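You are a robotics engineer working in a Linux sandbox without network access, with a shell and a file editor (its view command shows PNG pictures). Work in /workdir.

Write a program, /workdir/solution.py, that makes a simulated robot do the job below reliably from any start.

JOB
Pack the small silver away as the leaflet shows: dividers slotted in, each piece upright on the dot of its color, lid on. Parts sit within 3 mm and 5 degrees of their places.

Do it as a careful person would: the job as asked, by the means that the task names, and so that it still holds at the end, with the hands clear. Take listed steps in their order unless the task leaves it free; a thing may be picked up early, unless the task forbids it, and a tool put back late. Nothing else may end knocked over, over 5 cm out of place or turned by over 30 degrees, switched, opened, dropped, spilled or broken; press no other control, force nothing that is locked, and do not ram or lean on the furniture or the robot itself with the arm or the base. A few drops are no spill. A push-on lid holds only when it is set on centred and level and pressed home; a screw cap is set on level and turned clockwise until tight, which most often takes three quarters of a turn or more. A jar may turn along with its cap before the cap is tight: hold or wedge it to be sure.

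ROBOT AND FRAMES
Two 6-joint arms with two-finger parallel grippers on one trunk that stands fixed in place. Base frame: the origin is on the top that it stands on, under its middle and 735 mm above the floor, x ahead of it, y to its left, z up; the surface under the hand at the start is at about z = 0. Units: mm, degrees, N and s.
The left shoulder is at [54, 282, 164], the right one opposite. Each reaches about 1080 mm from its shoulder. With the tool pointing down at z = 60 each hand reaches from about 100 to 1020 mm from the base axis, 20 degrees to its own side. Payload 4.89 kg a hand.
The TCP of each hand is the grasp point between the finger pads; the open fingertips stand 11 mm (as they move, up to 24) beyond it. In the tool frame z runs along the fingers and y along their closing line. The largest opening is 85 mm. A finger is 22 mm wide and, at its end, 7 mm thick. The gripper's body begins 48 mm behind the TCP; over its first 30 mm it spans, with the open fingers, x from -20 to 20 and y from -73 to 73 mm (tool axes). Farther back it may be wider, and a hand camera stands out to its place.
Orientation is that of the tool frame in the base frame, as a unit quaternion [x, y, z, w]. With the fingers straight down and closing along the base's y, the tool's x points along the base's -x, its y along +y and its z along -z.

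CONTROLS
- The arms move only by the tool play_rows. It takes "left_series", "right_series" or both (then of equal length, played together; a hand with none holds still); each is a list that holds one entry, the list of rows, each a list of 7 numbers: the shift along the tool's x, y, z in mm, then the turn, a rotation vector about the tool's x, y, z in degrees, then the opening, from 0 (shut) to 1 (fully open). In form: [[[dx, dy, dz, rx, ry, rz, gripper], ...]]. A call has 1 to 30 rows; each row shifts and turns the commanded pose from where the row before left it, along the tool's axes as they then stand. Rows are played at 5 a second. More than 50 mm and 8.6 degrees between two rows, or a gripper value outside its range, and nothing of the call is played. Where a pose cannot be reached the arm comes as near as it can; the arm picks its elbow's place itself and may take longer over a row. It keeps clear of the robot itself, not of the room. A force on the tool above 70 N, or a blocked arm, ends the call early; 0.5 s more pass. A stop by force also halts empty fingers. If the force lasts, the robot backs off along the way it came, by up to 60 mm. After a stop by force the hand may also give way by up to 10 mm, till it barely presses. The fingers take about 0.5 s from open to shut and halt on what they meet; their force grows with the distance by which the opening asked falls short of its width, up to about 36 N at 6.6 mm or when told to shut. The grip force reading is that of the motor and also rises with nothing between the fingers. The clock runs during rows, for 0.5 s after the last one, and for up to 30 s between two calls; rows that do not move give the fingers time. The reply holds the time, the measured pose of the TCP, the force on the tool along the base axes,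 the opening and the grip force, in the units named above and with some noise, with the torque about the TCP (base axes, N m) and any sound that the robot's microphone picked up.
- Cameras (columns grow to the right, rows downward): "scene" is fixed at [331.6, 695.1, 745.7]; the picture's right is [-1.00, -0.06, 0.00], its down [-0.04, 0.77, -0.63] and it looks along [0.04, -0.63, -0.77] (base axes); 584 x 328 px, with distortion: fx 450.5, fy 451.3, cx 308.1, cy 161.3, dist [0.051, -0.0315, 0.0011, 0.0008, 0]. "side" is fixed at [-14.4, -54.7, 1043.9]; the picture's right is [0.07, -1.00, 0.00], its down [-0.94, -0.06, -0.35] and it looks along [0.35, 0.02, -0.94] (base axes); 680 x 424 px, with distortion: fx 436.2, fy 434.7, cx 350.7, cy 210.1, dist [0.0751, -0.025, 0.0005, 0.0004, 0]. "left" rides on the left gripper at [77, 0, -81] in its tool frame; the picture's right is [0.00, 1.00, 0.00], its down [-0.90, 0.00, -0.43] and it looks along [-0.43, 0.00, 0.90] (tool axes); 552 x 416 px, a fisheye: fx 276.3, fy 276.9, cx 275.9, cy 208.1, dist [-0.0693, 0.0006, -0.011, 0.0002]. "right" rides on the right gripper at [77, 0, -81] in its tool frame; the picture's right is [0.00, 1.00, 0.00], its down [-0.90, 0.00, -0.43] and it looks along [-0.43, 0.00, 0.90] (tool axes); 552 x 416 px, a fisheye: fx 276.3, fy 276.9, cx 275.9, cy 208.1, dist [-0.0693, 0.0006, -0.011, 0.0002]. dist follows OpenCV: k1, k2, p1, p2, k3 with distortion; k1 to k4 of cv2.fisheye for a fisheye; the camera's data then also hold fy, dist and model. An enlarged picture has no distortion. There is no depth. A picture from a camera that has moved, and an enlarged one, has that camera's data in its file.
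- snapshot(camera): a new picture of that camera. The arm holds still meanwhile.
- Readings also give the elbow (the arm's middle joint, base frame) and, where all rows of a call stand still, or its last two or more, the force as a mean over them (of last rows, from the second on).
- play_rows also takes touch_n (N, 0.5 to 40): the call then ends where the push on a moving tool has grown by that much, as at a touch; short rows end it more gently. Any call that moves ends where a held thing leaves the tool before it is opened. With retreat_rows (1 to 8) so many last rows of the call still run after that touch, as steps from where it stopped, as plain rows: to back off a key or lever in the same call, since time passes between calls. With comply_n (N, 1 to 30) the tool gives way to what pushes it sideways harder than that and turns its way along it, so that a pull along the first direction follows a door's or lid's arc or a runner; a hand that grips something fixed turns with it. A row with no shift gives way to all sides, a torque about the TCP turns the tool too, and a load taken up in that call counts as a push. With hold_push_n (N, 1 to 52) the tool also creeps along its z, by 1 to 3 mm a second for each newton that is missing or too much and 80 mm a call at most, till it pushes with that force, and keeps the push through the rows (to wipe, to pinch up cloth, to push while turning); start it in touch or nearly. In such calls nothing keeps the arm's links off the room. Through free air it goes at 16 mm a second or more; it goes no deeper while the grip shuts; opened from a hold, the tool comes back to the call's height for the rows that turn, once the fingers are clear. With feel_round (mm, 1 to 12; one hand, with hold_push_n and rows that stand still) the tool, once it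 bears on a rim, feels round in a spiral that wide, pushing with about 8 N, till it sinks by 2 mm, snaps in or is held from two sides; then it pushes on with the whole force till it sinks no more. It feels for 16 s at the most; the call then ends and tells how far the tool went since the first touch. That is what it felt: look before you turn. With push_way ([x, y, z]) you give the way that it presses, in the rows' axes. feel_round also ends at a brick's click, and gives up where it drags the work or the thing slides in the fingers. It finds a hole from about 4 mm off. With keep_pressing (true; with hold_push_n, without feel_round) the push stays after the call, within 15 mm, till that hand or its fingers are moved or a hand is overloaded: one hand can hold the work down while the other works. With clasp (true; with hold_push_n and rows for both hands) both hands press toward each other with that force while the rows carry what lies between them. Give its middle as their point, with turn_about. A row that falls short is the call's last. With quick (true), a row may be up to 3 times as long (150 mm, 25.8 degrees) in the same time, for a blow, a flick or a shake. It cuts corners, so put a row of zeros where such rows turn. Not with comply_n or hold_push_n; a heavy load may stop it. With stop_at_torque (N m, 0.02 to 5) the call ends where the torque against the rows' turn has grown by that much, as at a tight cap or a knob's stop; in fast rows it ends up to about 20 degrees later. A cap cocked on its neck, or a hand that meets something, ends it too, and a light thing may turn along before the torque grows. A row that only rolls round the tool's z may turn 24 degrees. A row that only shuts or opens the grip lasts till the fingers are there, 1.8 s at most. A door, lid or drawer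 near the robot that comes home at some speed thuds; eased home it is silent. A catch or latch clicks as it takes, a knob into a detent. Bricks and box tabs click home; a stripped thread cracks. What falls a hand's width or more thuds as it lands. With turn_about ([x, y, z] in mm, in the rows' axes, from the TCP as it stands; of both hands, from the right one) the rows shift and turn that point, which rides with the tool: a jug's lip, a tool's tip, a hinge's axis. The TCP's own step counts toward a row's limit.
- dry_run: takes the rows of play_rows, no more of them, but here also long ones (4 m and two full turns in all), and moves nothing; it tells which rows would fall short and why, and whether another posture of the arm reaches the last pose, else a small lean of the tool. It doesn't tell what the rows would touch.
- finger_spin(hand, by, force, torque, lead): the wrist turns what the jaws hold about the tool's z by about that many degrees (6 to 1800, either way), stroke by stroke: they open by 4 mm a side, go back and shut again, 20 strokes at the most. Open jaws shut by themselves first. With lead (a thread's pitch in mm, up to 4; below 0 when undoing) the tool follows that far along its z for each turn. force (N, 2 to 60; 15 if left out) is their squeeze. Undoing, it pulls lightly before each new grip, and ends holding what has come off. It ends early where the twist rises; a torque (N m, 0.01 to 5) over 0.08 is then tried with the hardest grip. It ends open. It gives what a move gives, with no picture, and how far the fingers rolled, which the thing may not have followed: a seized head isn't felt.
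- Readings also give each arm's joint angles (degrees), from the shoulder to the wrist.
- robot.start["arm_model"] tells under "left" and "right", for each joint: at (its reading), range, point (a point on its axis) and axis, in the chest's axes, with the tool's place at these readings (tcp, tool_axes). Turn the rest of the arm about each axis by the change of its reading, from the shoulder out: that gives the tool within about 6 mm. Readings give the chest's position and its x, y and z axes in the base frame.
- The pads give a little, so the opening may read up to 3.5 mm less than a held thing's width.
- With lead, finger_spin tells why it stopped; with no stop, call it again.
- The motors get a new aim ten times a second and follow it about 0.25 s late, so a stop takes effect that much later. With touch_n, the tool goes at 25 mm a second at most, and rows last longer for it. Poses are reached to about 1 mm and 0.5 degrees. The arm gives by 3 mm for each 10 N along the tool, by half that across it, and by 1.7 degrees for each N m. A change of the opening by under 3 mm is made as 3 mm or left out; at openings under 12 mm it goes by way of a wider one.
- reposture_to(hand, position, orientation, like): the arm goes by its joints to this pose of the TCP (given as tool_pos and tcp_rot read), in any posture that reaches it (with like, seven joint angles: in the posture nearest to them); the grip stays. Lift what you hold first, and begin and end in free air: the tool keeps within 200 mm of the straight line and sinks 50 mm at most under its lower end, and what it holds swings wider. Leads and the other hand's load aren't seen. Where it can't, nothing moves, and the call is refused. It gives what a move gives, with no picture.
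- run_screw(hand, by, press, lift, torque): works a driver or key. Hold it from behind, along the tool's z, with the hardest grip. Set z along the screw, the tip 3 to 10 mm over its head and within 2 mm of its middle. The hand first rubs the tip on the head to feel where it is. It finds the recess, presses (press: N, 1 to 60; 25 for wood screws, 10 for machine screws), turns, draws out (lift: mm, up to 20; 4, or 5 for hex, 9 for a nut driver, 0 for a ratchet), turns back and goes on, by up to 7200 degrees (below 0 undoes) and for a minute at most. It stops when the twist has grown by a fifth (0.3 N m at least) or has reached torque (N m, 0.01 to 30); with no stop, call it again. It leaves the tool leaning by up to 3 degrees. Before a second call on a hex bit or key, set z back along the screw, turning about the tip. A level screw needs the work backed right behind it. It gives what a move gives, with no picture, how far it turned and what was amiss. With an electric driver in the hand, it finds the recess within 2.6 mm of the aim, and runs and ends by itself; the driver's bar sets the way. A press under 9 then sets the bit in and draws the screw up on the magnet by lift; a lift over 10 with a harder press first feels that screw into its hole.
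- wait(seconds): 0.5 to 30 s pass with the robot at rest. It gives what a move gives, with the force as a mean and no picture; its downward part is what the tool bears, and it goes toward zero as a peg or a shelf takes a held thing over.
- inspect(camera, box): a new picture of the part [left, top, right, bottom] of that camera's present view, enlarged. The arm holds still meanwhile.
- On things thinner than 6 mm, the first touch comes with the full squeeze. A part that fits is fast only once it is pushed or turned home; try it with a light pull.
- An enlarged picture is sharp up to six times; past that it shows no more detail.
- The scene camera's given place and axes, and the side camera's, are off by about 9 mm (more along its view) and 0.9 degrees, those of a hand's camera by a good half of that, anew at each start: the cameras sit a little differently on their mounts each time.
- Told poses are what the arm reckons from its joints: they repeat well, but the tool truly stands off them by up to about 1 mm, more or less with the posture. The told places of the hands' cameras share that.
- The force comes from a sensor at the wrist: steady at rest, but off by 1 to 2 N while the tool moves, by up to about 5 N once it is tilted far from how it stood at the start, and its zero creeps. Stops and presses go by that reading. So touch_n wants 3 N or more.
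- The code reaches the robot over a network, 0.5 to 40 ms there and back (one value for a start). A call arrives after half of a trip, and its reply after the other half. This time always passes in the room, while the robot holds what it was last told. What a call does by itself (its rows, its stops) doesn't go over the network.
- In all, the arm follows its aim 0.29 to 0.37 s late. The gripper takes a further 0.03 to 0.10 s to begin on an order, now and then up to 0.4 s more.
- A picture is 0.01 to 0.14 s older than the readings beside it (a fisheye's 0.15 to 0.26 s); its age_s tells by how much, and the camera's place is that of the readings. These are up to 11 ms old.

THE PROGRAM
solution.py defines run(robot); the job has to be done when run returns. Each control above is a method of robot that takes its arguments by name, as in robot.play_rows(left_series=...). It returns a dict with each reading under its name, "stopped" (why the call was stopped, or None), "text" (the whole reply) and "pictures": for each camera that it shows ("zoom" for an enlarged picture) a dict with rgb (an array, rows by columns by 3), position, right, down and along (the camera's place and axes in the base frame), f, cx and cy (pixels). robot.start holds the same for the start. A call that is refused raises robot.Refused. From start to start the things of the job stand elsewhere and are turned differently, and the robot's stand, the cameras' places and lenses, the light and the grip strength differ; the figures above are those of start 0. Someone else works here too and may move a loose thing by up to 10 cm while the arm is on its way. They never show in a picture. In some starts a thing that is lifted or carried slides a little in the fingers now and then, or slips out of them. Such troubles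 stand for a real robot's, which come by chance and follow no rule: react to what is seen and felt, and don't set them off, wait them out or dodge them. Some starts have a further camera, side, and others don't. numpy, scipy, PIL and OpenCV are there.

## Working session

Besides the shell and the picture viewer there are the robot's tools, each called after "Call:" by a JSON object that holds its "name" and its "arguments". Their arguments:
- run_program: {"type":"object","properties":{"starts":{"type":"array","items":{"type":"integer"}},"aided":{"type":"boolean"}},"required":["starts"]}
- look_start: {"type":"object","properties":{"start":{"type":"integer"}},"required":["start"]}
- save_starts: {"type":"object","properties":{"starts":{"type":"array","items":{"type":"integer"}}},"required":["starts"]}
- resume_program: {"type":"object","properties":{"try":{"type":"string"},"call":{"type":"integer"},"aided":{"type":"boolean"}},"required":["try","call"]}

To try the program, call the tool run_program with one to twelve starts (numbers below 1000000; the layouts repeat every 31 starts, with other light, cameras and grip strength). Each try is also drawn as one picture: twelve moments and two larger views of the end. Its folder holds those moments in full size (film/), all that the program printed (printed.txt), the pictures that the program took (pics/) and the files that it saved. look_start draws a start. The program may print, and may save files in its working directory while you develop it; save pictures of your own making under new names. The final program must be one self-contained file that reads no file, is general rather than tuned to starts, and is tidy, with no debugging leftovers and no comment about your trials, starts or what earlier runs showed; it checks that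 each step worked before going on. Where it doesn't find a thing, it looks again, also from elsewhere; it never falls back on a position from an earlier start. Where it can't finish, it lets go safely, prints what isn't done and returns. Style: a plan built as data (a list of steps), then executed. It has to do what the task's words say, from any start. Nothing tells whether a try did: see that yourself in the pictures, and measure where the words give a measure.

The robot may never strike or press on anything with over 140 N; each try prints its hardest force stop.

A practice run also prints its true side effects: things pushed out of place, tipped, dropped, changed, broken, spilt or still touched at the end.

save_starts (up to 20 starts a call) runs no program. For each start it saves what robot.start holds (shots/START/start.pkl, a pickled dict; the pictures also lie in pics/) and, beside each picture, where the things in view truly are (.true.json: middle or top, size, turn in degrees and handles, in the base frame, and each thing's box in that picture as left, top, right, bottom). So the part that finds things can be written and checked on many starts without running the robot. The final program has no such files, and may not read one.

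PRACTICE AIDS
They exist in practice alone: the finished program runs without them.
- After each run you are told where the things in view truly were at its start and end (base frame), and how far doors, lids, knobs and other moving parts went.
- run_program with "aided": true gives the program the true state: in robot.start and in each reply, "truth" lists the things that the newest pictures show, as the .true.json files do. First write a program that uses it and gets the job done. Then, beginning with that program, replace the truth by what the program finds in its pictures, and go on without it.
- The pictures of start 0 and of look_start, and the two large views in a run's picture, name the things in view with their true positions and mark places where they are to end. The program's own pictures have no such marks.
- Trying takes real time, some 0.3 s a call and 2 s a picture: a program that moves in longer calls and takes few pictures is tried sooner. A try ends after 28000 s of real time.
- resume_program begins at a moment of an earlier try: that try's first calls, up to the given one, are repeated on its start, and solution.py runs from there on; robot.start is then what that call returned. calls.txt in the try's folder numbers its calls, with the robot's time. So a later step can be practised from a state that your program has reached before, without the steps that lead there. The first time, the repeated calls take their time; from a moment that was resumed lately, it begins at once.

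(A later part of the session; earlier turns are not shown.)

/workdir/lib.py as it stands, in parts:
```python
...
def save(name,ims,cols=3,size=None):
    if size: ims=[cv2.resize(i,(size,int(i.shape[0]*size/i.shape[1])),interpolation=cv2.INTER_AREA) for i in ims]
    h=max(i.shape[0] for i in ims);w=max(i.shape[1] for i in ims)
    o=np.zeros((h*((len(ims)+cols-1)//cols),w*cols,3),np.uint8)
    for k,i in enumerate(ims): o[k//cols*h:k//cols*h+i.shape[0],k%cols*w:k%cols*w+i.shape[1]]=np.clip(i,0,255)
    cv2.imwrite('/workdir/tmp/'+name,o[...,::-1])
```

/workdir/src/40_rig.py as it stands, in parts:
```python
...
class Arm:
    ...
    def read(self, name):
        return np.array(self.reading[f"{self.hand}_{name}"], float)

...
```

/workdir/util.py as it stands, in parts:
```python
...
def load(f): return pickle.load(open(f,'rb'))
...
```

```bash
cd /workdir && cat src/30_cam.py src/40_rig.py
```

```text
# ---------------------------------------------------------------- cameras

NOMINAL_MOUNT = pose_of((77, 0, -81), rot_y(-25.5) @ rot_z(90))


@dataclass
class Lens:
    focal: np.ndarray
    centre: np.ndarray
    fisheye: np.ndarray = None

    @staticmethod
    def of(picture):
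        return Lens(np.array([picture["f"], picture.get("fy", picture["f"])]),
                    np.array([picture["cx"], picture["cy"]]),
                    picture["dist"] if picture.get("model") == "fisheye" else None)

    def bent(self, angle):
        return angle * np.polyval([*self.fisheye[::-1], 1], angle ** 2)

    def pixels(self, local):
        """Pixels of points given in the camera's axes; what it can't see lands far outside."""
        if self.fisheye is None:
            flat = local[..., :2] / np.maximum(local[..., 2:], 1e-3)
        else:
            off = np.hypot(local[..., :1], local[..., 1:2]) + 1e-9
            angle = np.arctan2(off, local[..., 2:])
            flat = local[..., :2] / off * np.where(angle < 1.08, self.bent(angle), 9)
        return np.clip(self.centre + self.focal * flat, -9000, 9000)

    def rays(self, pixels):
        flat = (np.asarray(pixels, float) - self.centre) / self.focal
        if self.fisheye is None:
            return unit(np.concatenate([flat, np.ones_like(flat[..., :1])], -1))
        off = np.linalg.norm(flat, axis=-1, keepdims=True) + 1e-9
        angles = np.linspace(0, 1.25, 500)
        angle = np.interp(off, self.bent(angles), angles)
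        return np.concatenate([flat / off * np.sin(angle), np.cos(angle)], -1)


def sample(image, pixels):
    """The image's values at an array of pixels with at least two axes before the last."""
    grid = np.asarray(pixels, np.float32)
    flat = grid.reshape(len(grid), -1, 2)
    values = cv2.remap(image, flat[..., 0], flat[..., 1], cv2.INTER_LINEAR, borderMode=cv2.BORDER_CONSTANT)
    return values.reshape(grid.shape[:-1] + image.shape[2:])


class View:
    """A picture from a hand's camera with the camera's pose."""

    def __init__(self, picture, hand, tool, opening, correction):
        self.hand, self.lens = hand, Lens.of(picture)
        self.rgb = picture["rgb"].astype(np.float32)
        axes = Rotation.from_matrix(np.array([picture["right"], picture["down"], picture["along"]]).T).as_matrix()
        self.tool = pose_of(tool[:3, 3], axes @ NOMINAL_MOUNT[:3, :3].T)
        self.correct(correction)
        self.open_view = self.free_pixels(opening)

    def correct(self, correction):
        self.correction = correction
        self.pose = nudged(self.tool @ NOMINAL_MOUNT, correction)
        self.eye, self.to_camera = self.pose[:3, 3], inverse(self.pose)

    def free_pixels(self, opening):
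        """1 where neither the hand itself nor the lens's rim is in the way."""
        height, width = self.rgb.shape[:2]
        columns, rows = np.meshgrid(np.arange(1.5, width, 4), np.arange(1.5, height, 4))
        rays = self.lens.rays(np.dstack([columns, rows]))
        balls = hand_balls(opening)
        centres = apply(self.to_camera @ self.tool, balls[:, :3])
        ranges = np.linalg.norm(centres, axis=1)
        far = ranges > balls[:, 3] + 25
        limit = np.sqrt(1 - ((balls[far, 3] + 2.5) / ranges[far]) ** 2)
        free = (rays @ unit(centres[far]).T < limit).all(-1) & (rays[..., 2] > 0.49)
        free = cv2.resize(free.astype(np.float32), (width, height), interpolation=cv2.INTER_LINEAR)
        free[[0, -1]] = free[:, [0, -1]] = 0
        return free

    def pixels(self, points):
        return self.lens.pixels(apply(self.to_camera, points))

    def rays(self, pixels):
        return self.lens.rays(pixels) @ self.pose[:3, :3].T

    def on_level(self, pixels, z):
        rays = self.rays(pixels)
        return self.eye + rays * (z - self.eye[2]) / np.minimum(rays[..., 2:], -1e-3)

    def scale(self, point):
        """Pixels for each mm at this point."""
        return self.lens.focal[0] / np.linalg.norm(point - self.eye)

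    def sees(self, points):
        return sample(self.open_view, self.pixels(points)[None])[0] > 0.99

    def colours(self, points):
        return sample(self.rgb, self.pixels(points)[None])[0]


@dataclass
class Chart:
    """A level grid of places on which pictures are laid out as seen from straight above."""
    low: tuple
    high: tuple
    step: float

    def places(self, z):
        x, y = np.meshgrid(*[np.arange(a, b, self.step) for a, b in zip(self.low, self.high)])
        return np.dstack([x, y, np.full_like(x, z, dtype=float)])

    def place(self, column, row, z):
        return np.array([self.low[0] + column * self.step, self.low[1] + row * self.step, z])

    def lay_out(self, view, z, image=None):
        pixels = view.pixels(self.places(z))
        return sample(view.rgb if image is None else image, pixels), sample(view.open_view, pixels) > 0.99


# ---------------------------------------------------------------- fitting outlines to pictures

@dataclass
class Edges:
    """Points on a thing's edges, a direction along each edge, and a direction across it.

    The picture's colour, weighed by `tint`, falls in the direction `out`; without a tint any change counts."""
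    points: np.ndarray
    along: np.ndarray
    out: np.ndarray
    tint: np.ndarray

    @staticmethod
    def of(points, along, out, tint=(0, 0, 0)):
        return Edges(*[np.broadcast_to(np.asarray(v, float), np.shape(points)) for v in (points, along, out, tint)])

    @staticmethod
    def join(parts):
        return Edges(*[np.concatenate(column) for column in zip(*[vars(part).values() for part in parts])])

    def only(self, keep):
        return Edges(*[column[keep] for column in vars(self).values()])


BRIGHT = np.ones(3) / 3


def circle_edges(centre, radius, tint, count=36):
    angles = np.arange(count) * 2 * np.pi / count
    out = np.c_[np.cos(angles), np.sin(angles), np.zeros(count)]
    return Edges.of(np.add(centre, radius * out), np.cross(UP, out), out, tint)


def line_edges(a, b, out, tint=(0, 0, 0), spacing=4.0):
    count = max(2, int(np.linalg.norm(np.subtract(b, a)) / spacing))
    return Edges.of(np.linspace(a, b, 2 * count + 1)[1::2], unit(np.subtract(b, a)), out, tint)


@dataclass
class Sighting:
    """Where a view shows edge points of a thing: a pixel and a normal for each."""
    view: View
    edges: Edges
    pixels: np.ndarray
    normals: np.ndarray
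    scale: np.ndarray
    sought: int

    def misses(self, pose):
        """How far the points lie off the edges that were seen, in mm, with the thing at this pose."""
        return ((self.view.pixels(apply(pose, self.edges.points)) - self.pixels) * self.normals).sum(1) / self.scale


def seek_edges(view, pose, edges, reach, least=0.07):
    """Looks up to `reach` mm to either side of each edge point for the edge in the picture."""
    points = apply(pose, edges.points)
    pixels = view.pixels(points)
    along = unit(view.pixels(points + edges.along @ pose[:3, :3].T) - pixels)
    normals = along[:, ::-1] * (1, -1)
    normals *= np.sign(((view.pixels(points + edges.out @ pose[:3, :3].T) - pixels) * normals).sum(1))[:, None]
    scale = view.lens.focal[0] / np.linalg.norm(points - view.eye, axis=1)
    span = int(np.ceil(reach * np.median(scale))) + 4
    steps = np.arange(-span, span + 1.0)
    across = pixels[:, None] + steps[:, None] * normals[:, None]
    shown = (sample(view.open_view, across[:, [span - 3, span, span + 3]]) > 0.99).all(1)
    width = np.clip(0.5 * np.median(scale), 1, 3)
    strip = np.mean([sample(view.rgb, across + k * width * along[:, None]) for k in (-1, -0.5, 0, 0.5, 1)], 0)
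    fall = -3 * ndimage.gaussian_filter1d(strip, 1.1, axis=1, order=1, mode="nearest")
    tinted = np.abs(edges.tint).sum(1, keepdims=True) > 0
    score = np.where(tinted, np.einsum("nsc,nc->ns", fall, edges.tint), np.linalg.norm(fall, axis=2) / 1.7)
    score = score / (strip.mean((1, 2))[:, None] + 15) * (sample(view.open_view, across) > 0.99)
    best = 1 + (score * (1 - 0.5 * (steps / span) ** 2))[:, 1:-1].argmax(1)
    before, peak, after = (score[np.arange(len(best)), best + k] for k in (-1, 0, 1))
    offset = steps[best] + np.clip((after - before) / (2 * (2 * peak - before - after) + 1e-9), -0.5, 0.5)
    keep = shown & (peak > least) & (peak >= np.maximum(before, after)) & (np.abs(offset) < span - 2)
    found = pixels + offset[:, None] * normals
    return Sighting(view, edges.only(keep), found[keep], normals[keep], scale[keep], int(shown.sum()))


def fit_pose(views, pose, edges_for, slack, reaches):
    """Moves the pose till the thing's edges meet those in the views; also gives the share of edges that do.

    `slack` tells how freely the pose may go along and about its own axes, 0 for not at all."""
    slack = np.asarray(slack, float)
    free = slack > 0
    step = np.zeros(6)
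    for reach in reaches:
        now = nudged(pose, step)
        sightings = [seek_edges(view, now, edges_for(view, now), reach) for view in views]

        def misses(values):
            step[free] = values
            trial = nudged(pose, step)
            return np.concatenate([s.misses(trial) for s in sightings] + [0.3 * values / slack[free]])

        step[free] = least_squares(misses, step[free].copy(), loss="cauchy", f_scale=max(0.15, reach / 5),
                                   diff_step=None, x_scale=slack[free], max_nfev=25).x
    now = nudged(pose, step)
    met = sum((np.abs(s.misses(now)) < np.maximum(0.45, 0.9 / s.scale)).sum() for s in sightings)
    return now, met / max(20, sum(s.sought for s in sightings))


# ---------------------------------------------------------------- driving the robot

POSTURE = (1, 1)
READY = np.array([0.0, -12.0, 104.0, 92.0, 90.0, 0.0])
NO_LOAD = np.zeros((0, 4))


class Slipped(Trouble):
    """The held thing has left the fingers."""


def line(a, b, stride=30.0, swing=6.0):
    """Poses on the straight way from a (left out) to b."""
    distance, angle = apart(a, b)
    count = int(max(1, np.ceil(distance / stride), np.ceil(angle / swing)))
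    return [between(a, b, (k + 1) / count) for k in range(count)]


def joint_steps(hand, corners, stride, swing):
    """Joint angles along straight legs between the corners, the first one included."""
    steps = [corners[:1]]
    for a, b in zip(corners, corners[1:]):
        probe = tool_poses(hand, np.linspace(a, b, 9))
        distance, angle = np.max([apart(p, q) for p, q in zip(probe, probe[1:])], 0) * 8
        count = int(np.ceil(max(distance / stride, angle / swing, np.abs(b - a).max() / swing, 1)))
        steps.append(np.linspace(a, b, count + 1)[1:])
    return np.concatenate(steps)


class Arm:
    """One arm: its readings, the pose it was last sent to, and its camera."""

    def __init__(self, robot, hand):
        self.robot, self.hand, self.reading = robot, hand, robot.start
        self.lens = Lens.of(robot.start["pictures"][hand])
        self.frame = np.array(robot.start["pictures"][hand]["rgb"].shape[1::-1])
        self.correction = np.zeros(6)
        self.calibrated = False
        self.aim, self.jaw, self.settled = self.pose, 1.0, True

    def read(self, name):
        return np.array(self.reading[f"{self.hand}_{name}"], float)

    @property
    def pose(self):
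        return pose_of(self.read("tool_pos"), Rotation.from_quat(self.read("tcp_rot")).as_matrix())

    @property
    def joints(self):
        return np.delete(self.read("joint angles"), 2)

    @property
    def opening(self):
        return float(self.read("opening"))

    @property
    def mount(self):
        return nudged(NOMINAL_MOUNT, self.correction)

    def series(self, poses):
        steps = [inverse(a) @ b for a, b in zip([self.aim, *poses], poses)]
        return {f"{self.hand}_series": [[[*s[:3, 3].tolist(), *turn_of(s[:3, :3]).tolist(), self.jaw] for s in steps]]}

    def can_follow(self, poses):
        """Asks the robot whether it would get through these poses."""
        poses = poses[::-1][::int(np.ceil(len(poses) / 30))][::-1]
        try:
            return "fall short" not in self.robot.dry_run(**self.series(poses))["text"]
        except self.robot.Refused:
            return False

    def play(self, poses, **options):
        """Goes through the poses. Gives True if a touch that was asked for ended the move."""
        self.settled = False
        for first in range(0, len(poses), 30):
            part = poses[first:first + 30]
            self.reading = self.robot.play_rows(**self.series(part), **options)
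            why = self.reading["stopped"]
            self.aim = self.pose if why else part[-1]
            if why and "as was asked" in why:
                return True
            if why:
                raise Trouble(f"the {self.hand} arm was {why}")
        return False

    def slide(self, pose, stride=30.0, **options):
        return self.play(line(self.aim, pose, stride), **options)

    def settle(self):
        """Lets the arm come to rest in free air and takes its pose from the readings."""
        if not self.settled:
            self.reading = self.robot.wait(seconds=0.5)
            self.aim, self.settled = self.pose, True

    def go_exactly(self, pose):
        for _ in range(3):
            self.settle()
            distance, angle = apart(self.aim, pose)
            if distance < 0.35 and angle < 0.2:
                return
            if distance > 6 and _ > 0:
                raise Trouble(f"the {self.hand} arm does not get to its pose")
            self.slide(pose)
        self.settle()

    def grip(self, opening):
        self.jaw = float(np.clip(opening / FULL_OPENING, 0, 1))
        self.play([self.aim] * 2)
        return self.opening

    def view_of(self, picture):
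        return View(picture, self.hand, self.pose, self.opening, self.correction)

    def snapshot(self):
        self.settle()
        return self.view_of(self.robot.snapshot(camera=self.hand)["pictures"][self.hand])

    def close_up(self, points):
        """An enlarged picture that takes in these points as far as the camera sees them."""
        self.settle()
        local = apply(inverse(self.pose @ self.mount), points)
        offsets = np.clip(self.lens.pixels(local), 0, self.frame) - self.lens.centre
        low, high = offsets.min(0) - 2, offsets.max(0) + 2
        shrink = min(1, 0.92 * self.lens.focal[0] / np.linalg.norm(np.maximum(np.abs(low), np.abs(high))))
        low, high = (np.clip(self.lens.centre + shrink * corner, 0, self.frame) for corner in (low, high))
        if (high - low).min() < 12:
            return self.snapshot()
        box = [int(v) for v in (*low, *high)]
        return self.view_of(self.robot.inspect(camera=self.hand, box=box)["pictures"]["zoom"])


def ball_points(centre, radius):
    """Points all round a ball."""
    ways = np.array([way for way in itertools.product((-1, 0, 1), repeat=3) if any(way)])
    return np.add(centre, radius * unit(ways))


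def room_gap(hand, joints, balls, solids):
    """The least gap between the solids and the arm with these balls at its tool, for rows of joint angles."""
    links = rod_balls(arm_rods(hand, joints)[4:], 5)
    return np.minimum(gap_to(solids, balls_at(tool_poses(hand, joints), balls), balls[:, 3]),
                      gap_to(solids, *links) - 5)


def find_way(hand, start, goal, other_joints, balls, solids, seed=0):
    """Corners of a way through free air, in joint angles: straight, or by way of one or two higher poses."""
    def gaps(joints):
        return np.c_[own_gap(hand, joints, other_joints), room_gap(hand, joints, balls, solids)]

    needed = np.minimum(gaps(np.array([start, goal])).min(0) - 1, (0, 4))

    def is_free(a, b):
        return (gaps(joint_steps(hand, np.array([a, b]), 14, 5)) >= needed).all()

    if seed == 0 and is_free(start, goal):
        return np.array([start, goal])
    random = np.random.default_rng(seed)
    shares = random.uniform(-0.1, 1.1, (400, 1)) + random.normal(0, 0.15, (400, 6))
    poses = tool_poses(hand, start + np.clip(shares, -0.1, 1.1) * (goal - start))
    spread = np.linspace(0.15, 1, 400)[:, None]
    poses[:, :3, 3] += spread * (random.normal(0, 110, (400, 3)) * (1, 1, 0.5) + (40, 0, 130))
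    stops = solve_joints(hand, poses, POSTURE)
    stops = stops[~np.isnan(stops).any(1) & (np.abs(stops[:, 4] - 90) < 75)]
    stops = np.r_[stops[(gaps(stops) >= needed).all(1)][:80], [READY]]
    from_start, to_goal = [], []
    for stop in stops:
        early, late = is_free(start, stop), is_free(stop, goal)
        if early and late:
            return np.array([start, stop, goal])
        for a, b in [(stop, b) for b in to_goal[-4:] if early] + [(a, stop) for a in from_start[-4:] if late]:
            if is_free(a, b):
                return np.array([start, a, b, goal])
        from_start += [stop] * early
        to_goal += [stop] * late
    return None
```

```bash
cd /workdir && cat src/50_box.py dev_common.py mk.sh lib.py util.py mo.py t4.py
```

```text
# ---------------------------------------------------------------- the box
# Its frame lies in the middle of its floor, with y along its length.

MAT_Z, FLOOR_Z, RIM_HEIGHT, BOX_INSIDE, DOT_RADIUS = 8.0, 20.0, 25.4, (116.0, 290.0), 20.0
DOTS = np.array([(60.0 * i, 58.0 * j, 0.0) for j in range(-2, 3) for i in (-0.5, 0.5)])
DOT_EDGES = Edges.join([circle_edges(dot, DOT_RADIUS, -BRIGHT) for dot in DOTS])
TABLE = Chart((-110, -640), (640, 560), 2.0)


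def rectangle_edges(half_x, half_y, z, tint=(0, 0, 0), spacing=4.0):
    return Edges.join(
        [line_edges((s * half_x, 5 - half_y, z), (s * half_x, half_y - 5, z), (s, 0, 0), tint, spacing) for s in (-1, 1)]
        + [line_edges((5 - half_x, s * half_y, z), (half_x - 5, s * half_y, z), (0, s, 0), tint, spacing) for s in (-1, 1)])


RIM_EDGES = rectangle_edges(BOX_INSIDE[0] / 2, BOX_INSIDE[1] / 2, RIM_HEIGHT, -BRIGHT)


def stencil(chart, yaw, reach):
    """The x and y of a square patch of the chart in the frame of a thing turned by yaw."""
    ticks = np.arange(-int(reach / chart.step), int(reach / chart.step) + 1) * chart.step
    return np.moveaxis(np.dstack(np.meshgrid(ticks, ticks)) @ rot_z(yaw)[:2, :2], 2, 0)


def correlate(image, kernel):
    return cv2.filter2D(image.astype(np.float32), -1, kernel.astype(np.float32), borderType=cv2.BORDER_CONSTANT)


def spot_box(view):
    """The box's rough pose by the pattern of its dots, or None."""
    colours, shown = TABLE.lay_out(view, FLOOR_Z)
    pale = np.log(colours.min(2) + 10)
    pale = np.clip(pale - cv2.GaussianBlur(pale, (0, 0), 20 / TABLE.step), -0.25, 0.25) * shown
    best = (0.55, None)
    for yaw in range(-88, 92, 4):
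        x, y = stencil(TABLE, yaw, 150)
        inside = (np.abs(x) < 52) & (np.abs(y) < 139)
        floor = np.min([np.hypot(x - dot[0], y - dot[1]) for dot in DOTS], 0) > DOT_RADIUS
        kernel = (floor - floor[inside].mean()) * inside
        score = correlate(pale, kernel) / np.sqrt((correlate(pale ** 2, inside) + 10) * (kernel ** 2).sum())
        row, column = np.unravel_index(score.argmax(), score.shape)
        if score[row, column] > best[0]:
            best = (score[row, column], pose_of(TABLE.place(column, row, FLOOR_Z), rot_z(yaw)))
    return best[1]


def calibrate(views, box):
    """Finds how the camera truly sits on its hand, and the box's pose, from views of the dots."""
    sightings = []
    for view in views:
        seen, share = fit_pose([view], box, lambda *_: DOT_EDGES, (12, 12, 12, 1, 1, 2), (9, 9, 9, 5, 3, 1.5))
        if share > 0.5:
            sightings.append(seek_edges(view, seen, DOT_EDGES, 1.2))
    if len(sightings) < 4:
        raise Trouble("too few views show the dots")

    def box_at(values):
        return nudged(box, [*values[6:9], 0, 0, values[9]])

    def misses(values):
        for sighting in sightings:
            sighting.view.correct(values[:6].copy())
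        height = box_at(values)[2, 3] - FLOOR_Z
        return np.concatenate([0.1 * s.misses(box_at(values)) for s in sightings] + [values[:3] / 100, [0.3 * height]])

    fit = least_squares(misses, np.r_[views[0].correction, np.zeros(4)], loss="soft_l1", f_scale=0.1)
    if 10 * np.median(np.abs(fit.fun)) > 0.45:
        raise Trouble("the views of the dots do not agree")
    return fit.x[:6], box_at(fit.x)


def read_dots(view, box):
    """The floor's colour, and for each dot the kind of piece that belongs on it."""
    def colour(places):
        return np.median(view.colours(apply(box, places)), 0)

    floor = colour([(0, y, 0) for y in range(-120, 121, 8)])
    kinds = []
    for dot in DOTS:
        red, green, blue = colour(dot + circle_edges((0, 0, 0), 8, BRIGHT).points) / floor
        kinds.append("pepper pot" if red > 1.6 * green else "salt cellar" if blue > 1.6 * green else "cup")
    return floor, kinds


import pickle, time
np.set_printoptions(precision=2,suppress=True,linewidth=150)
SLAB=[Block(pose_of((300,0,0)),(1200,1800,200)),Block(pose_of((640,0,100),rot_y(35)),(150,700,400))]+TRUNK
def goq(A,h,q):
    a=A[h]; o=A[other_than(h)]
    way=find_way(h,a.joints,q,o.joints,hand_balls(85),SLAB)
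    a.settle()
    a.play(list(tool_poses(h,joint_steps(h,way,42,7.5))[1:]))
def goT(A,h,T):
    q=solve_joints(h,T,POSTURE)[0]
    if np.isnan(q).any() or own_gap(h,q,A[other_than(h)].joints)[0]<0: return False
    goq(A,h,q); return True
def camT(target,yaw,tilt,dist,off=10):
    R=rot_z(yaw)@rot_y(tilt)@DOWN
    cam=np.array(target,float)-dist*(R@rot_y(-off)@UP)
    return pose_of(cam-R@[77,0,-81],R)
def pack(v): 
    return dict(hand=v.hand,tool=v.tool,corr=v.correction,lens=(v.lens.focal,v.lens.centre,v.lens.fisheye),rgb=v.rgb.astype(np.uint8),free=(v.open_view*255).astype(np.uint8))
def unpack(d,corr=None):
    if corr is None: corr=d.get('corr',np.zeros(6))
    v=View.__new__(View); v.hand=d['hand']; v.tool=d['tool']; v.lens=Lens(*d['lens']); v.rgb=d['rgb'].astype(np.float32); v.open_view=d['free'].astype(np.float32)/255; v.correct(corr); return v
#!/bin/bash
cat src/*.py dev_common.py "$@" > solution.py
import glob
exec(''.join(open(f).read() for f in sorted(glob.glob('/workdir/src/*.py'))+['/workdir/dev_common.py']))
def draw(v,pose,edges,im=None,col=(255,255,0),s=1):
    if im is None: im=cv2.resize((255*(v.rgb/255)**0.75).astype(np.uint8),None,fx=s,fy=s,interpolation=cv2.INTER_CUBIC)
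    for p in v.pixels(apply(pose,edges.points)):
        cv2.circle(im,tuple(int(x) for x in ((p+.5)*s-.5)*16),16,col,-1,cv2.LINE_AA,4)
    return im
def save(name,ims,cols=3,size=None):
    if size: ims=[cv2.resize(i,(size,int(i.shape[0]*size/i.shape[1])),interpolation=cv2.INTER_AREA) for i in ims]
    h=max(i.shape[0] for i in ims);w=max(i.shape[1] for i in ims)
    o=np.zeros((h*((len(ims)+cols-1)//cols),w*cols,3),np.uint8)
    for k,i in enumerate(ims): o[k//cols*h:k//cols*h+i.shape[0],k%cols*w:k%cols*w+i.shape[1]]=np.clip(i,0,255)
    cv2.imwrite('/workdir/tmp/'+name,o[...,::-1])
import numpy as np, cv2, pickle, json
from scipy.spatial.transform import Rotation as Rot
def load(f): return pickle.load(open(f,'rb'))
def proj(p,P):
    P=np.asarray(P,float); A=np.array([p['right'],p['down'],p['along']])
    v=(P-p['position'])@A.T
    m=p.get('model')
    if m=='fisheye':
        r=np.hypot(v[...,0],v[...,1])+1e-12; th=np.arctan2(r,v[...,2]); k=p['dist']
        d=th*(1+k[0]*th**2+k[1]*th**4+k[2]*th**6+k[3]*th**8); x=v[...,0]*d/r; y=v[...,1]*d/r
    else:
        x=v[...,0]/v[...,2]; y=v[...,1]/v[...,2]
        if m=='radial':
            k=p['dist']; r2=x*x+y*y; s=1+k[0]*r2+k[1]*r2*r2; x,y=x*s,y*s
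    return np.stack([p['cx']+p['f']*x,p['cy']+p.get('fy',p['f'])*y],-1)
def ortho(p,o,ex,ey,xr,yr,s,grid=10,lab=2):
    xs=np.arange(xr[0],xr[1],1/s); ys=np.arange(yr[0],yr[1],1/s)
    P=np.array(o,float)+xs[None,:,None]*np.array(ex,float)+ys[:,None,None]*np.array(ey,float)
    uv=proj(p,P).astype(np.float32)
    im=cv2.remap(p['rgb'],uv[...,0],uv[...,1],cv2.INTER_LINEAR)[...,::-1].copy()
    im=(255*(im/255.)**0.6).astype(np.uint8)
    if grid:
        ov=im.copy()
        for x in range(int(np.ceil(xr[0]/grid))*grid,int(xr[1]),grid):
            u=int(round((x-xr[0])*s)); cv2.line(ov,(u,0),(u,im.shape[0]),(0,255,255),1)
        for y in range(int(np.ceil(yr[0]/grid))*grid,int(yr[1]),grid):
            u=int(round((y-yr[0])*s)); cv2.line(ov,(0,u),(im.shape[1],u),(0,255,255),1)
        im=cv2.addWeighted(im,.75,ov,.25,0)
        g=grid*lab
        for x in range(int(np.ceil(xr[0]/g))*g,int(xr[1]),g): cv2.putText(im,str(x),(int((x-xr[0])*s)-8,10),0,.35,(0,0,255),1)
        for y in range(int(np.ceil(yr[0]/g))*g,int(yr[1]),g): cv2.putText(im,str(y),(0,int((y-yr[0])*s)+3),0,.35,(0,0,255),1)
    return im
import sys,cv2,numpy as np
# mo.py out cols [rot] files
out=sys.argv[1];cols=int(sys.argv[2]);fs=sys.argv[3:]
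rot=False;sz=None
while fs[0].startswith('-'):
    if fs[0]=='-r': rot=True
    else: sz=int(fs[0][1:])
    fs=fs[1:]
ims=[cv2.imread(f) for f in fs]
if sz: ims=[cv2.resize(i,(sz,int(i.shape[0]*sz/i.shape[1])),interpolation=cv2.INTER_AREA) for i in ims]
h=max(i.shape[0] for i in ims);w=max(i.shape[1] for i in ims)
o=np.zeros((h*((len(ims)+cols-1)//cols),w*cols,3),np.uint8)
for k,i in enumerate(ims):
    if rot:i=i[::-1,::-1]
    o[k//cols*h:k//cols*h+i.shape[0],k%cols*w:k%cols*w+i.shape[1]]=i
cv2.imwrite(out,o)
def run(robot):
    A={h:Arm(robot,h) for h in HANDS}; out={'cal':[],'survey':[],'close':[],'lid':[]}
    truth={}
    def note(r):
        for t in r.get('truth',[]): truth[t['name'],tuple(np.round(np.array(t['centre'])/8))]=t
    note(robot.start)
    lid=[t for t in truth.values() if 'lid' in t['name']][0]; by=lid['centre'][1]
    h='right'; a=A[h]
    goq(A,'left',PARKED)
    for yaw,tilt,dist in ((0,0,230),(0,20,300),(70,0,300),(-70,0,300),(150,0,230),(0,-20,200)):
        if goT(A,h,camT([235,by,20],yaw,tilt,dist)): out['cal'].append(pack(a.close_up([[235+i,by+j,20] for i in (-70,70) for j in (-150,150)])))
    orig=robot.snapshot
    for x,y,z in ((330,200,380),(330,-50,380),(400,-300,350),(250,-300,350),(130,-130,330),(140,50,330)):
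        for yaw,tilt in ((0,25),(0,15),(0,35),(40,25),(90,25)):
            R=rot_z(yaw)@rot_y(tilt)@DOWN
            if goT(A,h,pose_of(np.array([x,y,z])-R@[77,0,-81],R)):
                a.settle(); r=robot.snapshot(camera=h); note(r); out['survey'].append((pack(a.view_of(r['pictures'][h])),r['truth'])); break
    out['truth']=list(truth.values())
    rng=np.random.default_rng(int(abs(robot.start['left_tool_pos'][0])))
    things=[t for t in truth.values() if t['name'] in('cordial cup','salt cellar','pepper pot')]
    pick=[t for t in things if t['tilt']>5]+[[t for t in things if t['name']==n][rng.integers(2)] for n in ('cordial cup','salt cellar','pepper pot')]
    for t in pick:
        vs=[]
        for k in range(60):
            T=camT(t['centre'],rng.uniform(-180,180),rng.choice([-20,0,10,20]) if len(vs) else 10,rng.uniform(230,300),10)
            q=solve_joints(h,T,POSTURE)
            if np.isnan(q).any() or own_gap(h,q,PARKED)[0]<3 or room_gap(h,q,hand_balls(85),SLAB)[0]<10: continue
            goT(A,h,T); vs.append(pack(a.close_up(ball_points(t['centre'],55))))
            if len(vs)==3: break
        out['close'].append((t,vs))
    pickle.dump(out,open('views.pkl','wb'))
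```

View /workdir/start0/pics/000_side.png

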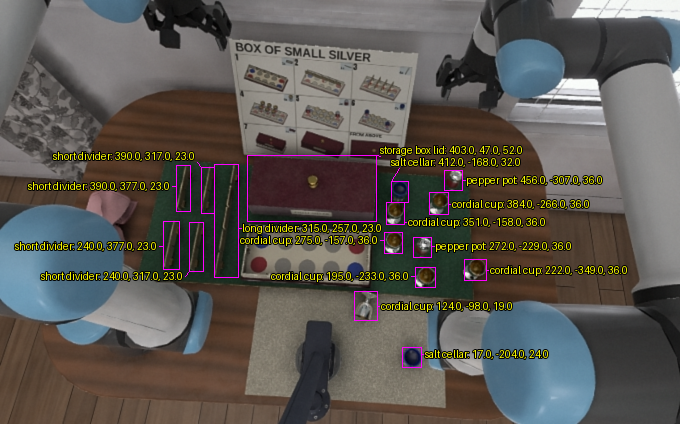

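```bash
cd /workdir && ls runs runs/004_start0 runs/004_start0/pics tmp shots/0 shots/0/pics; python -c "
import json
d=json.load(open('shots/0/pics/000_side.true.json')) if __import__('os').path.exists('shots/0/pics/000_side.true.json') else None
print(d if d is None else json.dumps(d)[:3000])"; nproc; free -g
```

```text
runs:
003_start0
004_start0
005_start2
006_start6
007_start0
008_start0
009_start0
009_start1
010_start10
010_start12
010_start15
010_start29
010_start3
010_start6

runs/004_start0:
b0.pkl
b0.png
b1.pkl
b1.png
b2.pkl
b2.png
b3.pkl
b3.png
b4.pkl
b4.png
c0.pkl
c0.png
c1.pkl
c1.png
c2.pkl
c2.png
c3.pkl
c3.png
calls.txt
d0.pkl
d0.png
d1.pkl
d1.png
film
film.png
l1.pkl
l1.png
l2.pkl
l2.png
l3.pkl
l3.png
l7.pkl
l7.png
p0.pkl
p0.png
p1.pkl
p1.png
p2.pkl
p2.png
p3.pkl
p3.png
pics
printed.txt
solution.py

runs/004_start0/pics:
000_left.json
000_left.png
000_right.json
000_right.png
000_scene.json
000_scene.png
000_side.json
000_side.png
004_zoom.json
004_zoom.png
005_zoom.json
005_zoom.png
006_zoom.json
006_zoom.png
008_zoom.json
008_zoom.png
011_zoom.json
011_zoom.png
012_zoom.json
012_zoom.png
013_zoom.json
013_zoom.png
014_zoom.json
014_zoom.png
015_zoom.json
015_zoom.png
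019_zoom.json
019_zoom.png
020_zoom.json
020_zoom.png
021_zoom.json
021_zoom.png
022_zoom.json
022_zoom.png
024_zoom.json
024_zoom.png
025_zoom.json
025_zoom.png
029_zoom.json
029_zoom.png
030_zoom.json
030_zoom.png
032_zoom.json
032_zoom.png
033_zoom.json
033_zoom.png

shots/0:
pics
start.pkl

shots/0/pics:
000_left.json
000_left.png
000_left.true.json
000_right.json
000_right.png
000_right.true.json
000_scene.json
000_scene.png
000_scene.true.json
000_side.json
000_side.png
000_side.true.json

tmp:
a.png
b.png
c.png
m0.png
m1.png
m2.png
{"time_s": 0.0, "things": [{"name": "long divider", "centre": [315.0, 257.0, 23.0], "size": [288.0, 3.0, 30.0], "yaw": 0.0, "tilt": 0, "foot_top_z": [8.0, 38.0], "box": [214, 164, 238, 277]}, {"name": "short divider", "centre": [240.0, 317.0, 23.0], "size": [114.0, 3.0, 30.0], "yaw": 0.0, "tilt": 0, "foot_top_z": [8.0, 38.0], "box": [189, 222, 203, 271]}, {"name": "short divider", "centre": [240.0, 377.0, 23.0], "size": [114.0, 3.0, 30.0], "yaw": 0.0, "tilt": 0, "foot_top_z": [8.0, 38.0], "box": [163, 221, 179, 269]}, {"name": "short divider", "centre": [390.0, 317.0, 23.0], "size": [114.0, 3.0, 30.0], "yaw": 0.0, "tilt": 0, "foot_top_z": [8.0, 38.0], "box": [201, 167, 214, 213]}, {"name": "short divider", "centre": [390.0, 377.0, 23.0], "size": [114.0, 3.0, 30.0], "yaw": 0.0, "tilt": 0, "foot_top_z": [8.0, 38.0], "box": [176, 165, 190, 211]}, {"name": "salt cellar", "centre": [17.0, -204.0, 24.0], "size": [39.0, 39.0, 47.0], "yaw": 162.0, "tilt": 0, "foot_top_z": [0.0, 47.0], "box": [402, 347, 421, 367]}, {"name": "cordial cup", "centre": [124.0, -98.0, 19.0], "size": [38.0, 38.0, 56.0], "yaw": 73.0, "tilt": 89, "foot_top_z": [-8.0, 45.0], "box": [354, 291, 377, 320]}, {"name": "cordial cup", "centre": [384.0, -266.0, 36.0], "size": [38.0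, 38.0, 56.0], "yaw": -84.0, "tilt": 0, "foot_top_z": [8.0, 64.0], "box": [429, 192, 448, 214]}, {"name": "cordial cup", "centre": [351.0, -158.0, 36.0], "size": [38.0, 38.0, 56.0], "yaw": -90.0, "tilt": 0, "foot_top_z": [8.0, 64.0], "box": [386, 202, 404, 224]}, {"name": "pepper pot", "centre": [272.0, -229.0, 36.0], "size": [38.0, 38.0, 56.0], "yaw": -135.0, "tilt": 0, "foot_top_z": [8.0, 64.0], "box": [413, 237, 431, 257]}, {"name": "pepper pot", "centre": [456.0, -307.0, 36.0], "size": [38.0, 38.0, 56.0], "yaw": 31.0, "tilt": 0, "foot_top_z": [8.0, 64.0], "box": [444, 170, 462, 190]}, {"name": "cordial cup", "centre": [195.0, -233.0, 36.0], "size": [38.0, 38.0, 56.0], "yaw": -90.0, "tilt": 0, "foot_top_z": [8.0, 64.0], "box": [415, 267, 435, 287]}, {"name": "cordial cup", "centre": [222.0, -349.0, 36.0], "size": [38.0, 38.0, 56.0], "yaw": -117.0, "tilt": 0, "foot_top_z": [8.0, 64.0], "box": [464, 259, 486, 280]}, {"name": "cordial cup", "centre": [275.0, -157.0, 36.0], "size": [38.0, 38.0, 56.0], "yaw": -24.0, "tilt": 0, "foot_top_z": [8.0, 64.0], "box": [384, 232, 402, 253]}, {"name": "salt cellar", "centre": [412.0, -168.0, 32.0], "size": [39.0, 39.0, 47.0], "yaw": 82.0, "tilt": 0, "foot_top_z": [8.0, 55.0], "box": [391, 181, 408, 202]}, {"name": "storage box lid", "centre": [403.0, 47.0, 52.0], "size": [306.0, 132.0, 88.0], "yaw": -90.0, "tilt": 0, "foot_top_z": [8.0, 96.0], "box": [247, 155, 376, 221]}]}
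2
               total        used        free      shared  buff/cache   available
Mem:               3           0           2           0           0           3
Swap:              0           0           0
```

```bash
cd /workdir && python mo.py tmp/a.png 2 -700 runs/004_start0/l1.png runs/004_start0/l2.png runs/004_start0/l3.png runs/004_start0/l7.png && python - <<'E'
exec(open('lib.py').read())
d=pickle.load(open('data/d3.pkl','rb'))
ims=[]
for t,vs in d['close']:
    print(t)
    for v in vs: ims.append((255*(v['rgb']/255)**0.8))
print([i.shape for i in ims])
save('b.png',ims,6,300)
E
```

```text
{'name': 'salt cellar', 'centre': [135.0, -169.0, 27.0], 'size': [39.0, 39.0, 47.0], 'yaw': 180.0, 'tilt': 14, 'foot_top_z': [0.0, 55.0]}
{'name': 'cordial cup', 'centre': [101.0, 71.0, 28.0], 'size': [38.0, 38.0, 56.0], 'yaw': 50.0, 'tilt': 0, 'foot_top_z': [0.0, 56.0]}
{'name': 'salt cellar', 'centre': [429.0, -158.0, 32.0], 'size': [39.0, 39.0, 47.0], 'yaw': -90.0, 'tilt': 0, 'foot_top_z': [8.0, 55.0]}
{'name': 'pepper pot', 'centre': [394.0, -310.0, 36.0], 'size': [38.0, 38.0, 56.0], 'yaw': -86.0, 'tilt': 0, 'foot_top_z': [8.0, 64.0]}
[(552, 552, 3), (552, 552, 3), (552, 552, 3), (552, 552, 3), (552, 552, 3), (552, 552, 3), (552, 552, 3), (552, 552, 3), (552, 552, 3), (552, 552, 3), (552, 552, 3), (552, 552, 3)]
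```

View /workdir/tmp/a.png

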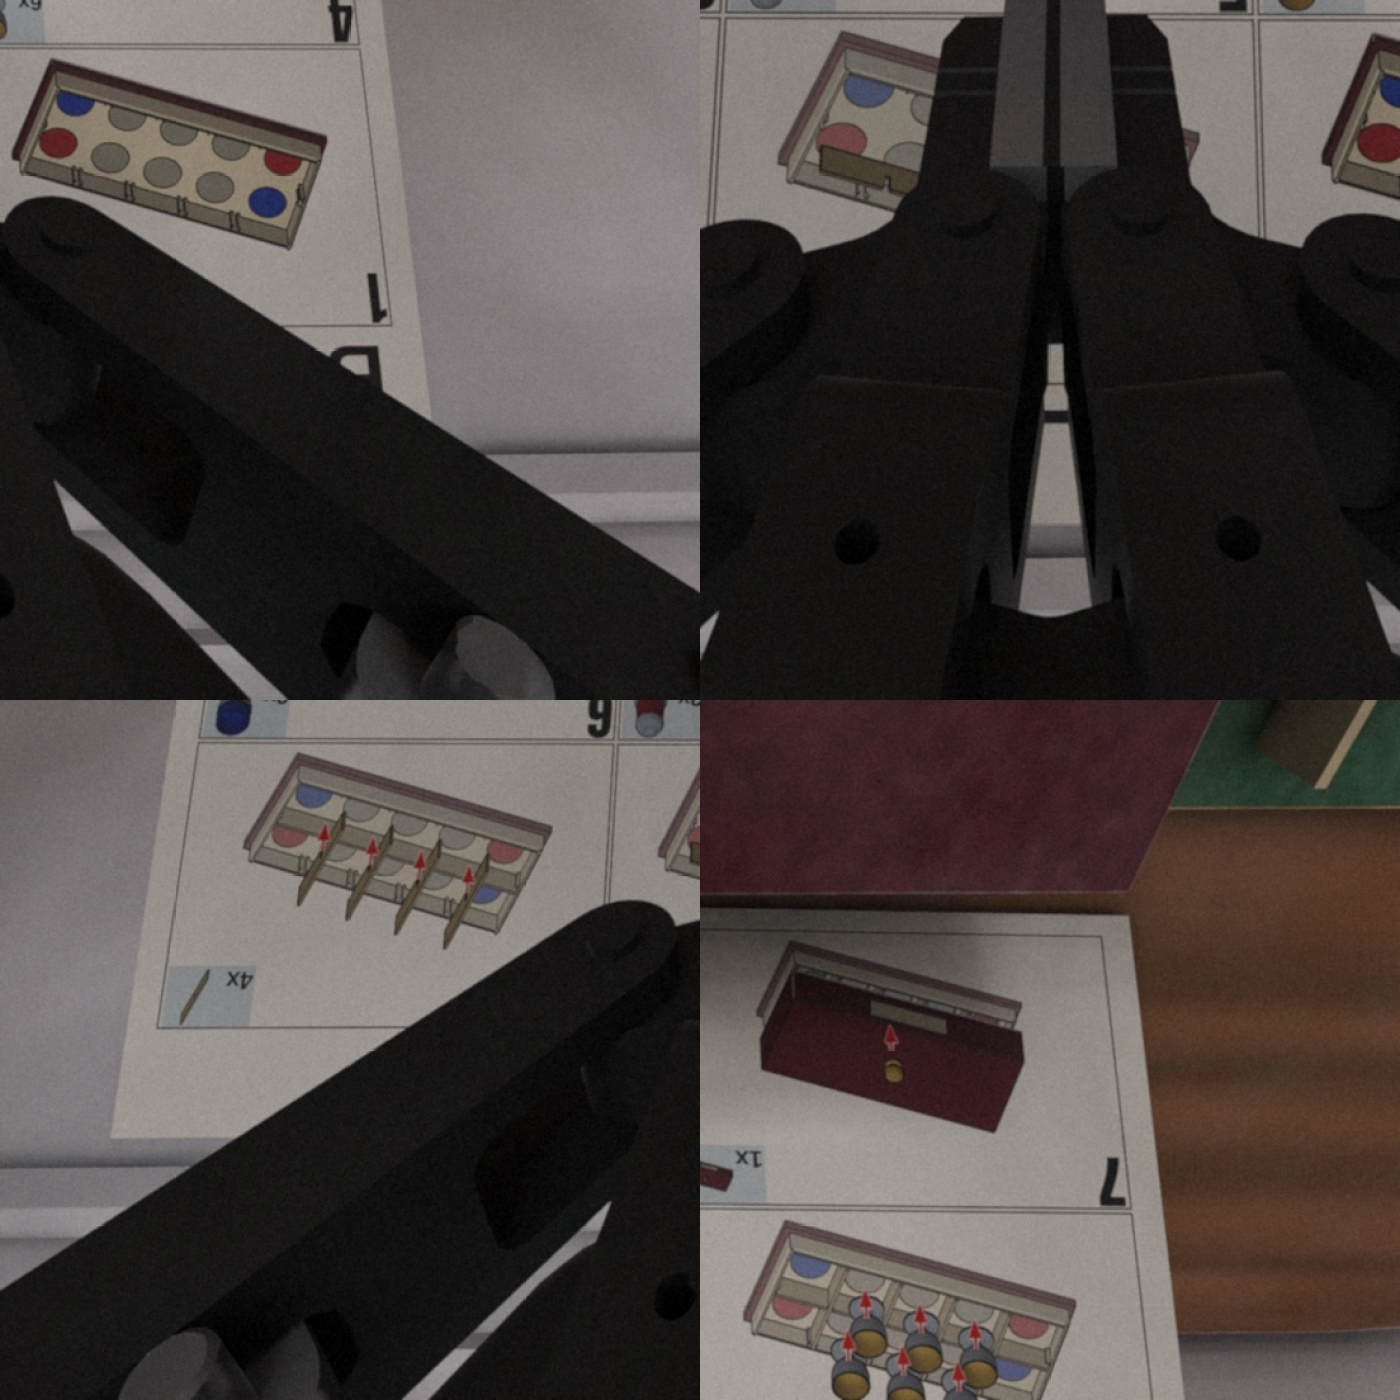

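View /workdir/tmp/b.png

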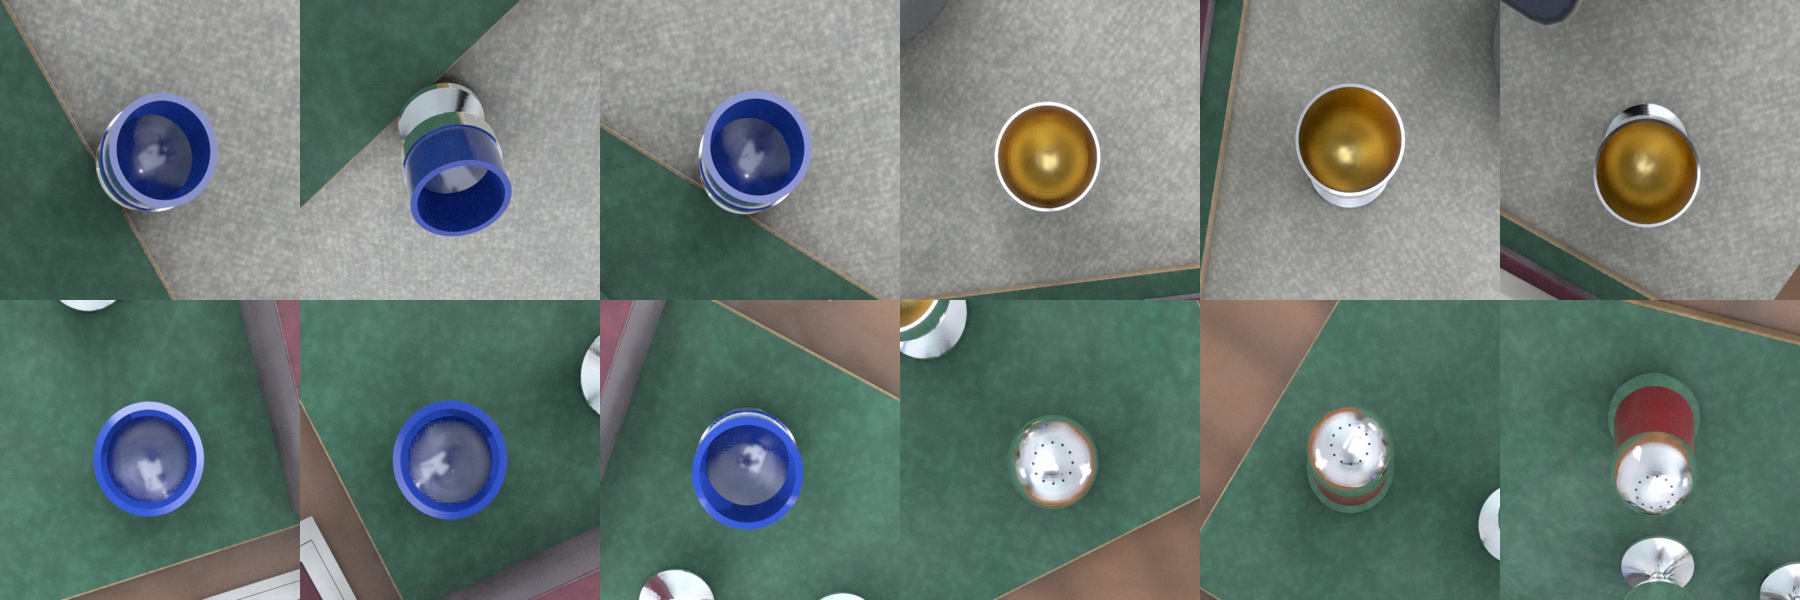

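```bash
cd /workdir && python - <<'E'
exec(open('lib.py').read())
ims=[]
for s in (6,10,12,15,29):
  d=pickle.load(open(f'data/d{s}.pkl','rb'))
  for t,vs in d['close']:
    if t['tilt']>5 or t['name']=='pepper pot':
      print(s,t['name'],t['centre'],t['yaw'],t['tilt'])
      for v in vs: ims.append((255*(v['rgb']/255)**0.8))
save('b.png',ims,9,210)
ims=[]
for s in (10,29):
  d=pickle.load(open(f'data/d{s}.pkl','rb'))
  for v,t in d['survey']: ims.append((255*(v['rgb']/255)**0.8))
save('a.png',ims,4,480)
E
```

```text
6 pepper pot [435.0, -470.0, 32.0] 103.0 17
6 cordial cup [211.0, -483.0, 19.0] 168.0 89
6 pepper pot [435.0, -470.0, 32.0] 103.0 17
10 cordial cup [506.0, -299.0, 18.0] -103.0 90
10 cordial cup [242.0, -388.0, 18.0] -172.0 90
10 cordial cup [506.0, -299.0, 18.0] -103.0 90
10 pepper pot [384.0, -344.0, 36.0] 17.0 0
12 cordial cup [527.0, -252.0, 19.0] 87.0 89
12 cordial cup [116.0, -282.0, 18.0] -95.0 89
12 cordial cup [116.0, -159.0, 19.0] -87.0 89
12 pepper pot [229.0, -141.0, 36.0] 6.0 0
15 pepper pot [139.0, -225.0, 32.0] -9.0 17
15 cordial cup [109.0, -285.0, 18.0] 79.0 89
15 pepper pot [314.0, -344.0, 36.0] 71.0 0
29 pepper pot [523.0, -412.0, 17.0] 64.0 94
29 cordial cup [260.0, -456.0, 18.0] 1.0 89
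29 pepper pot [523.0, -412.0, 17.0] 64.0 94
```

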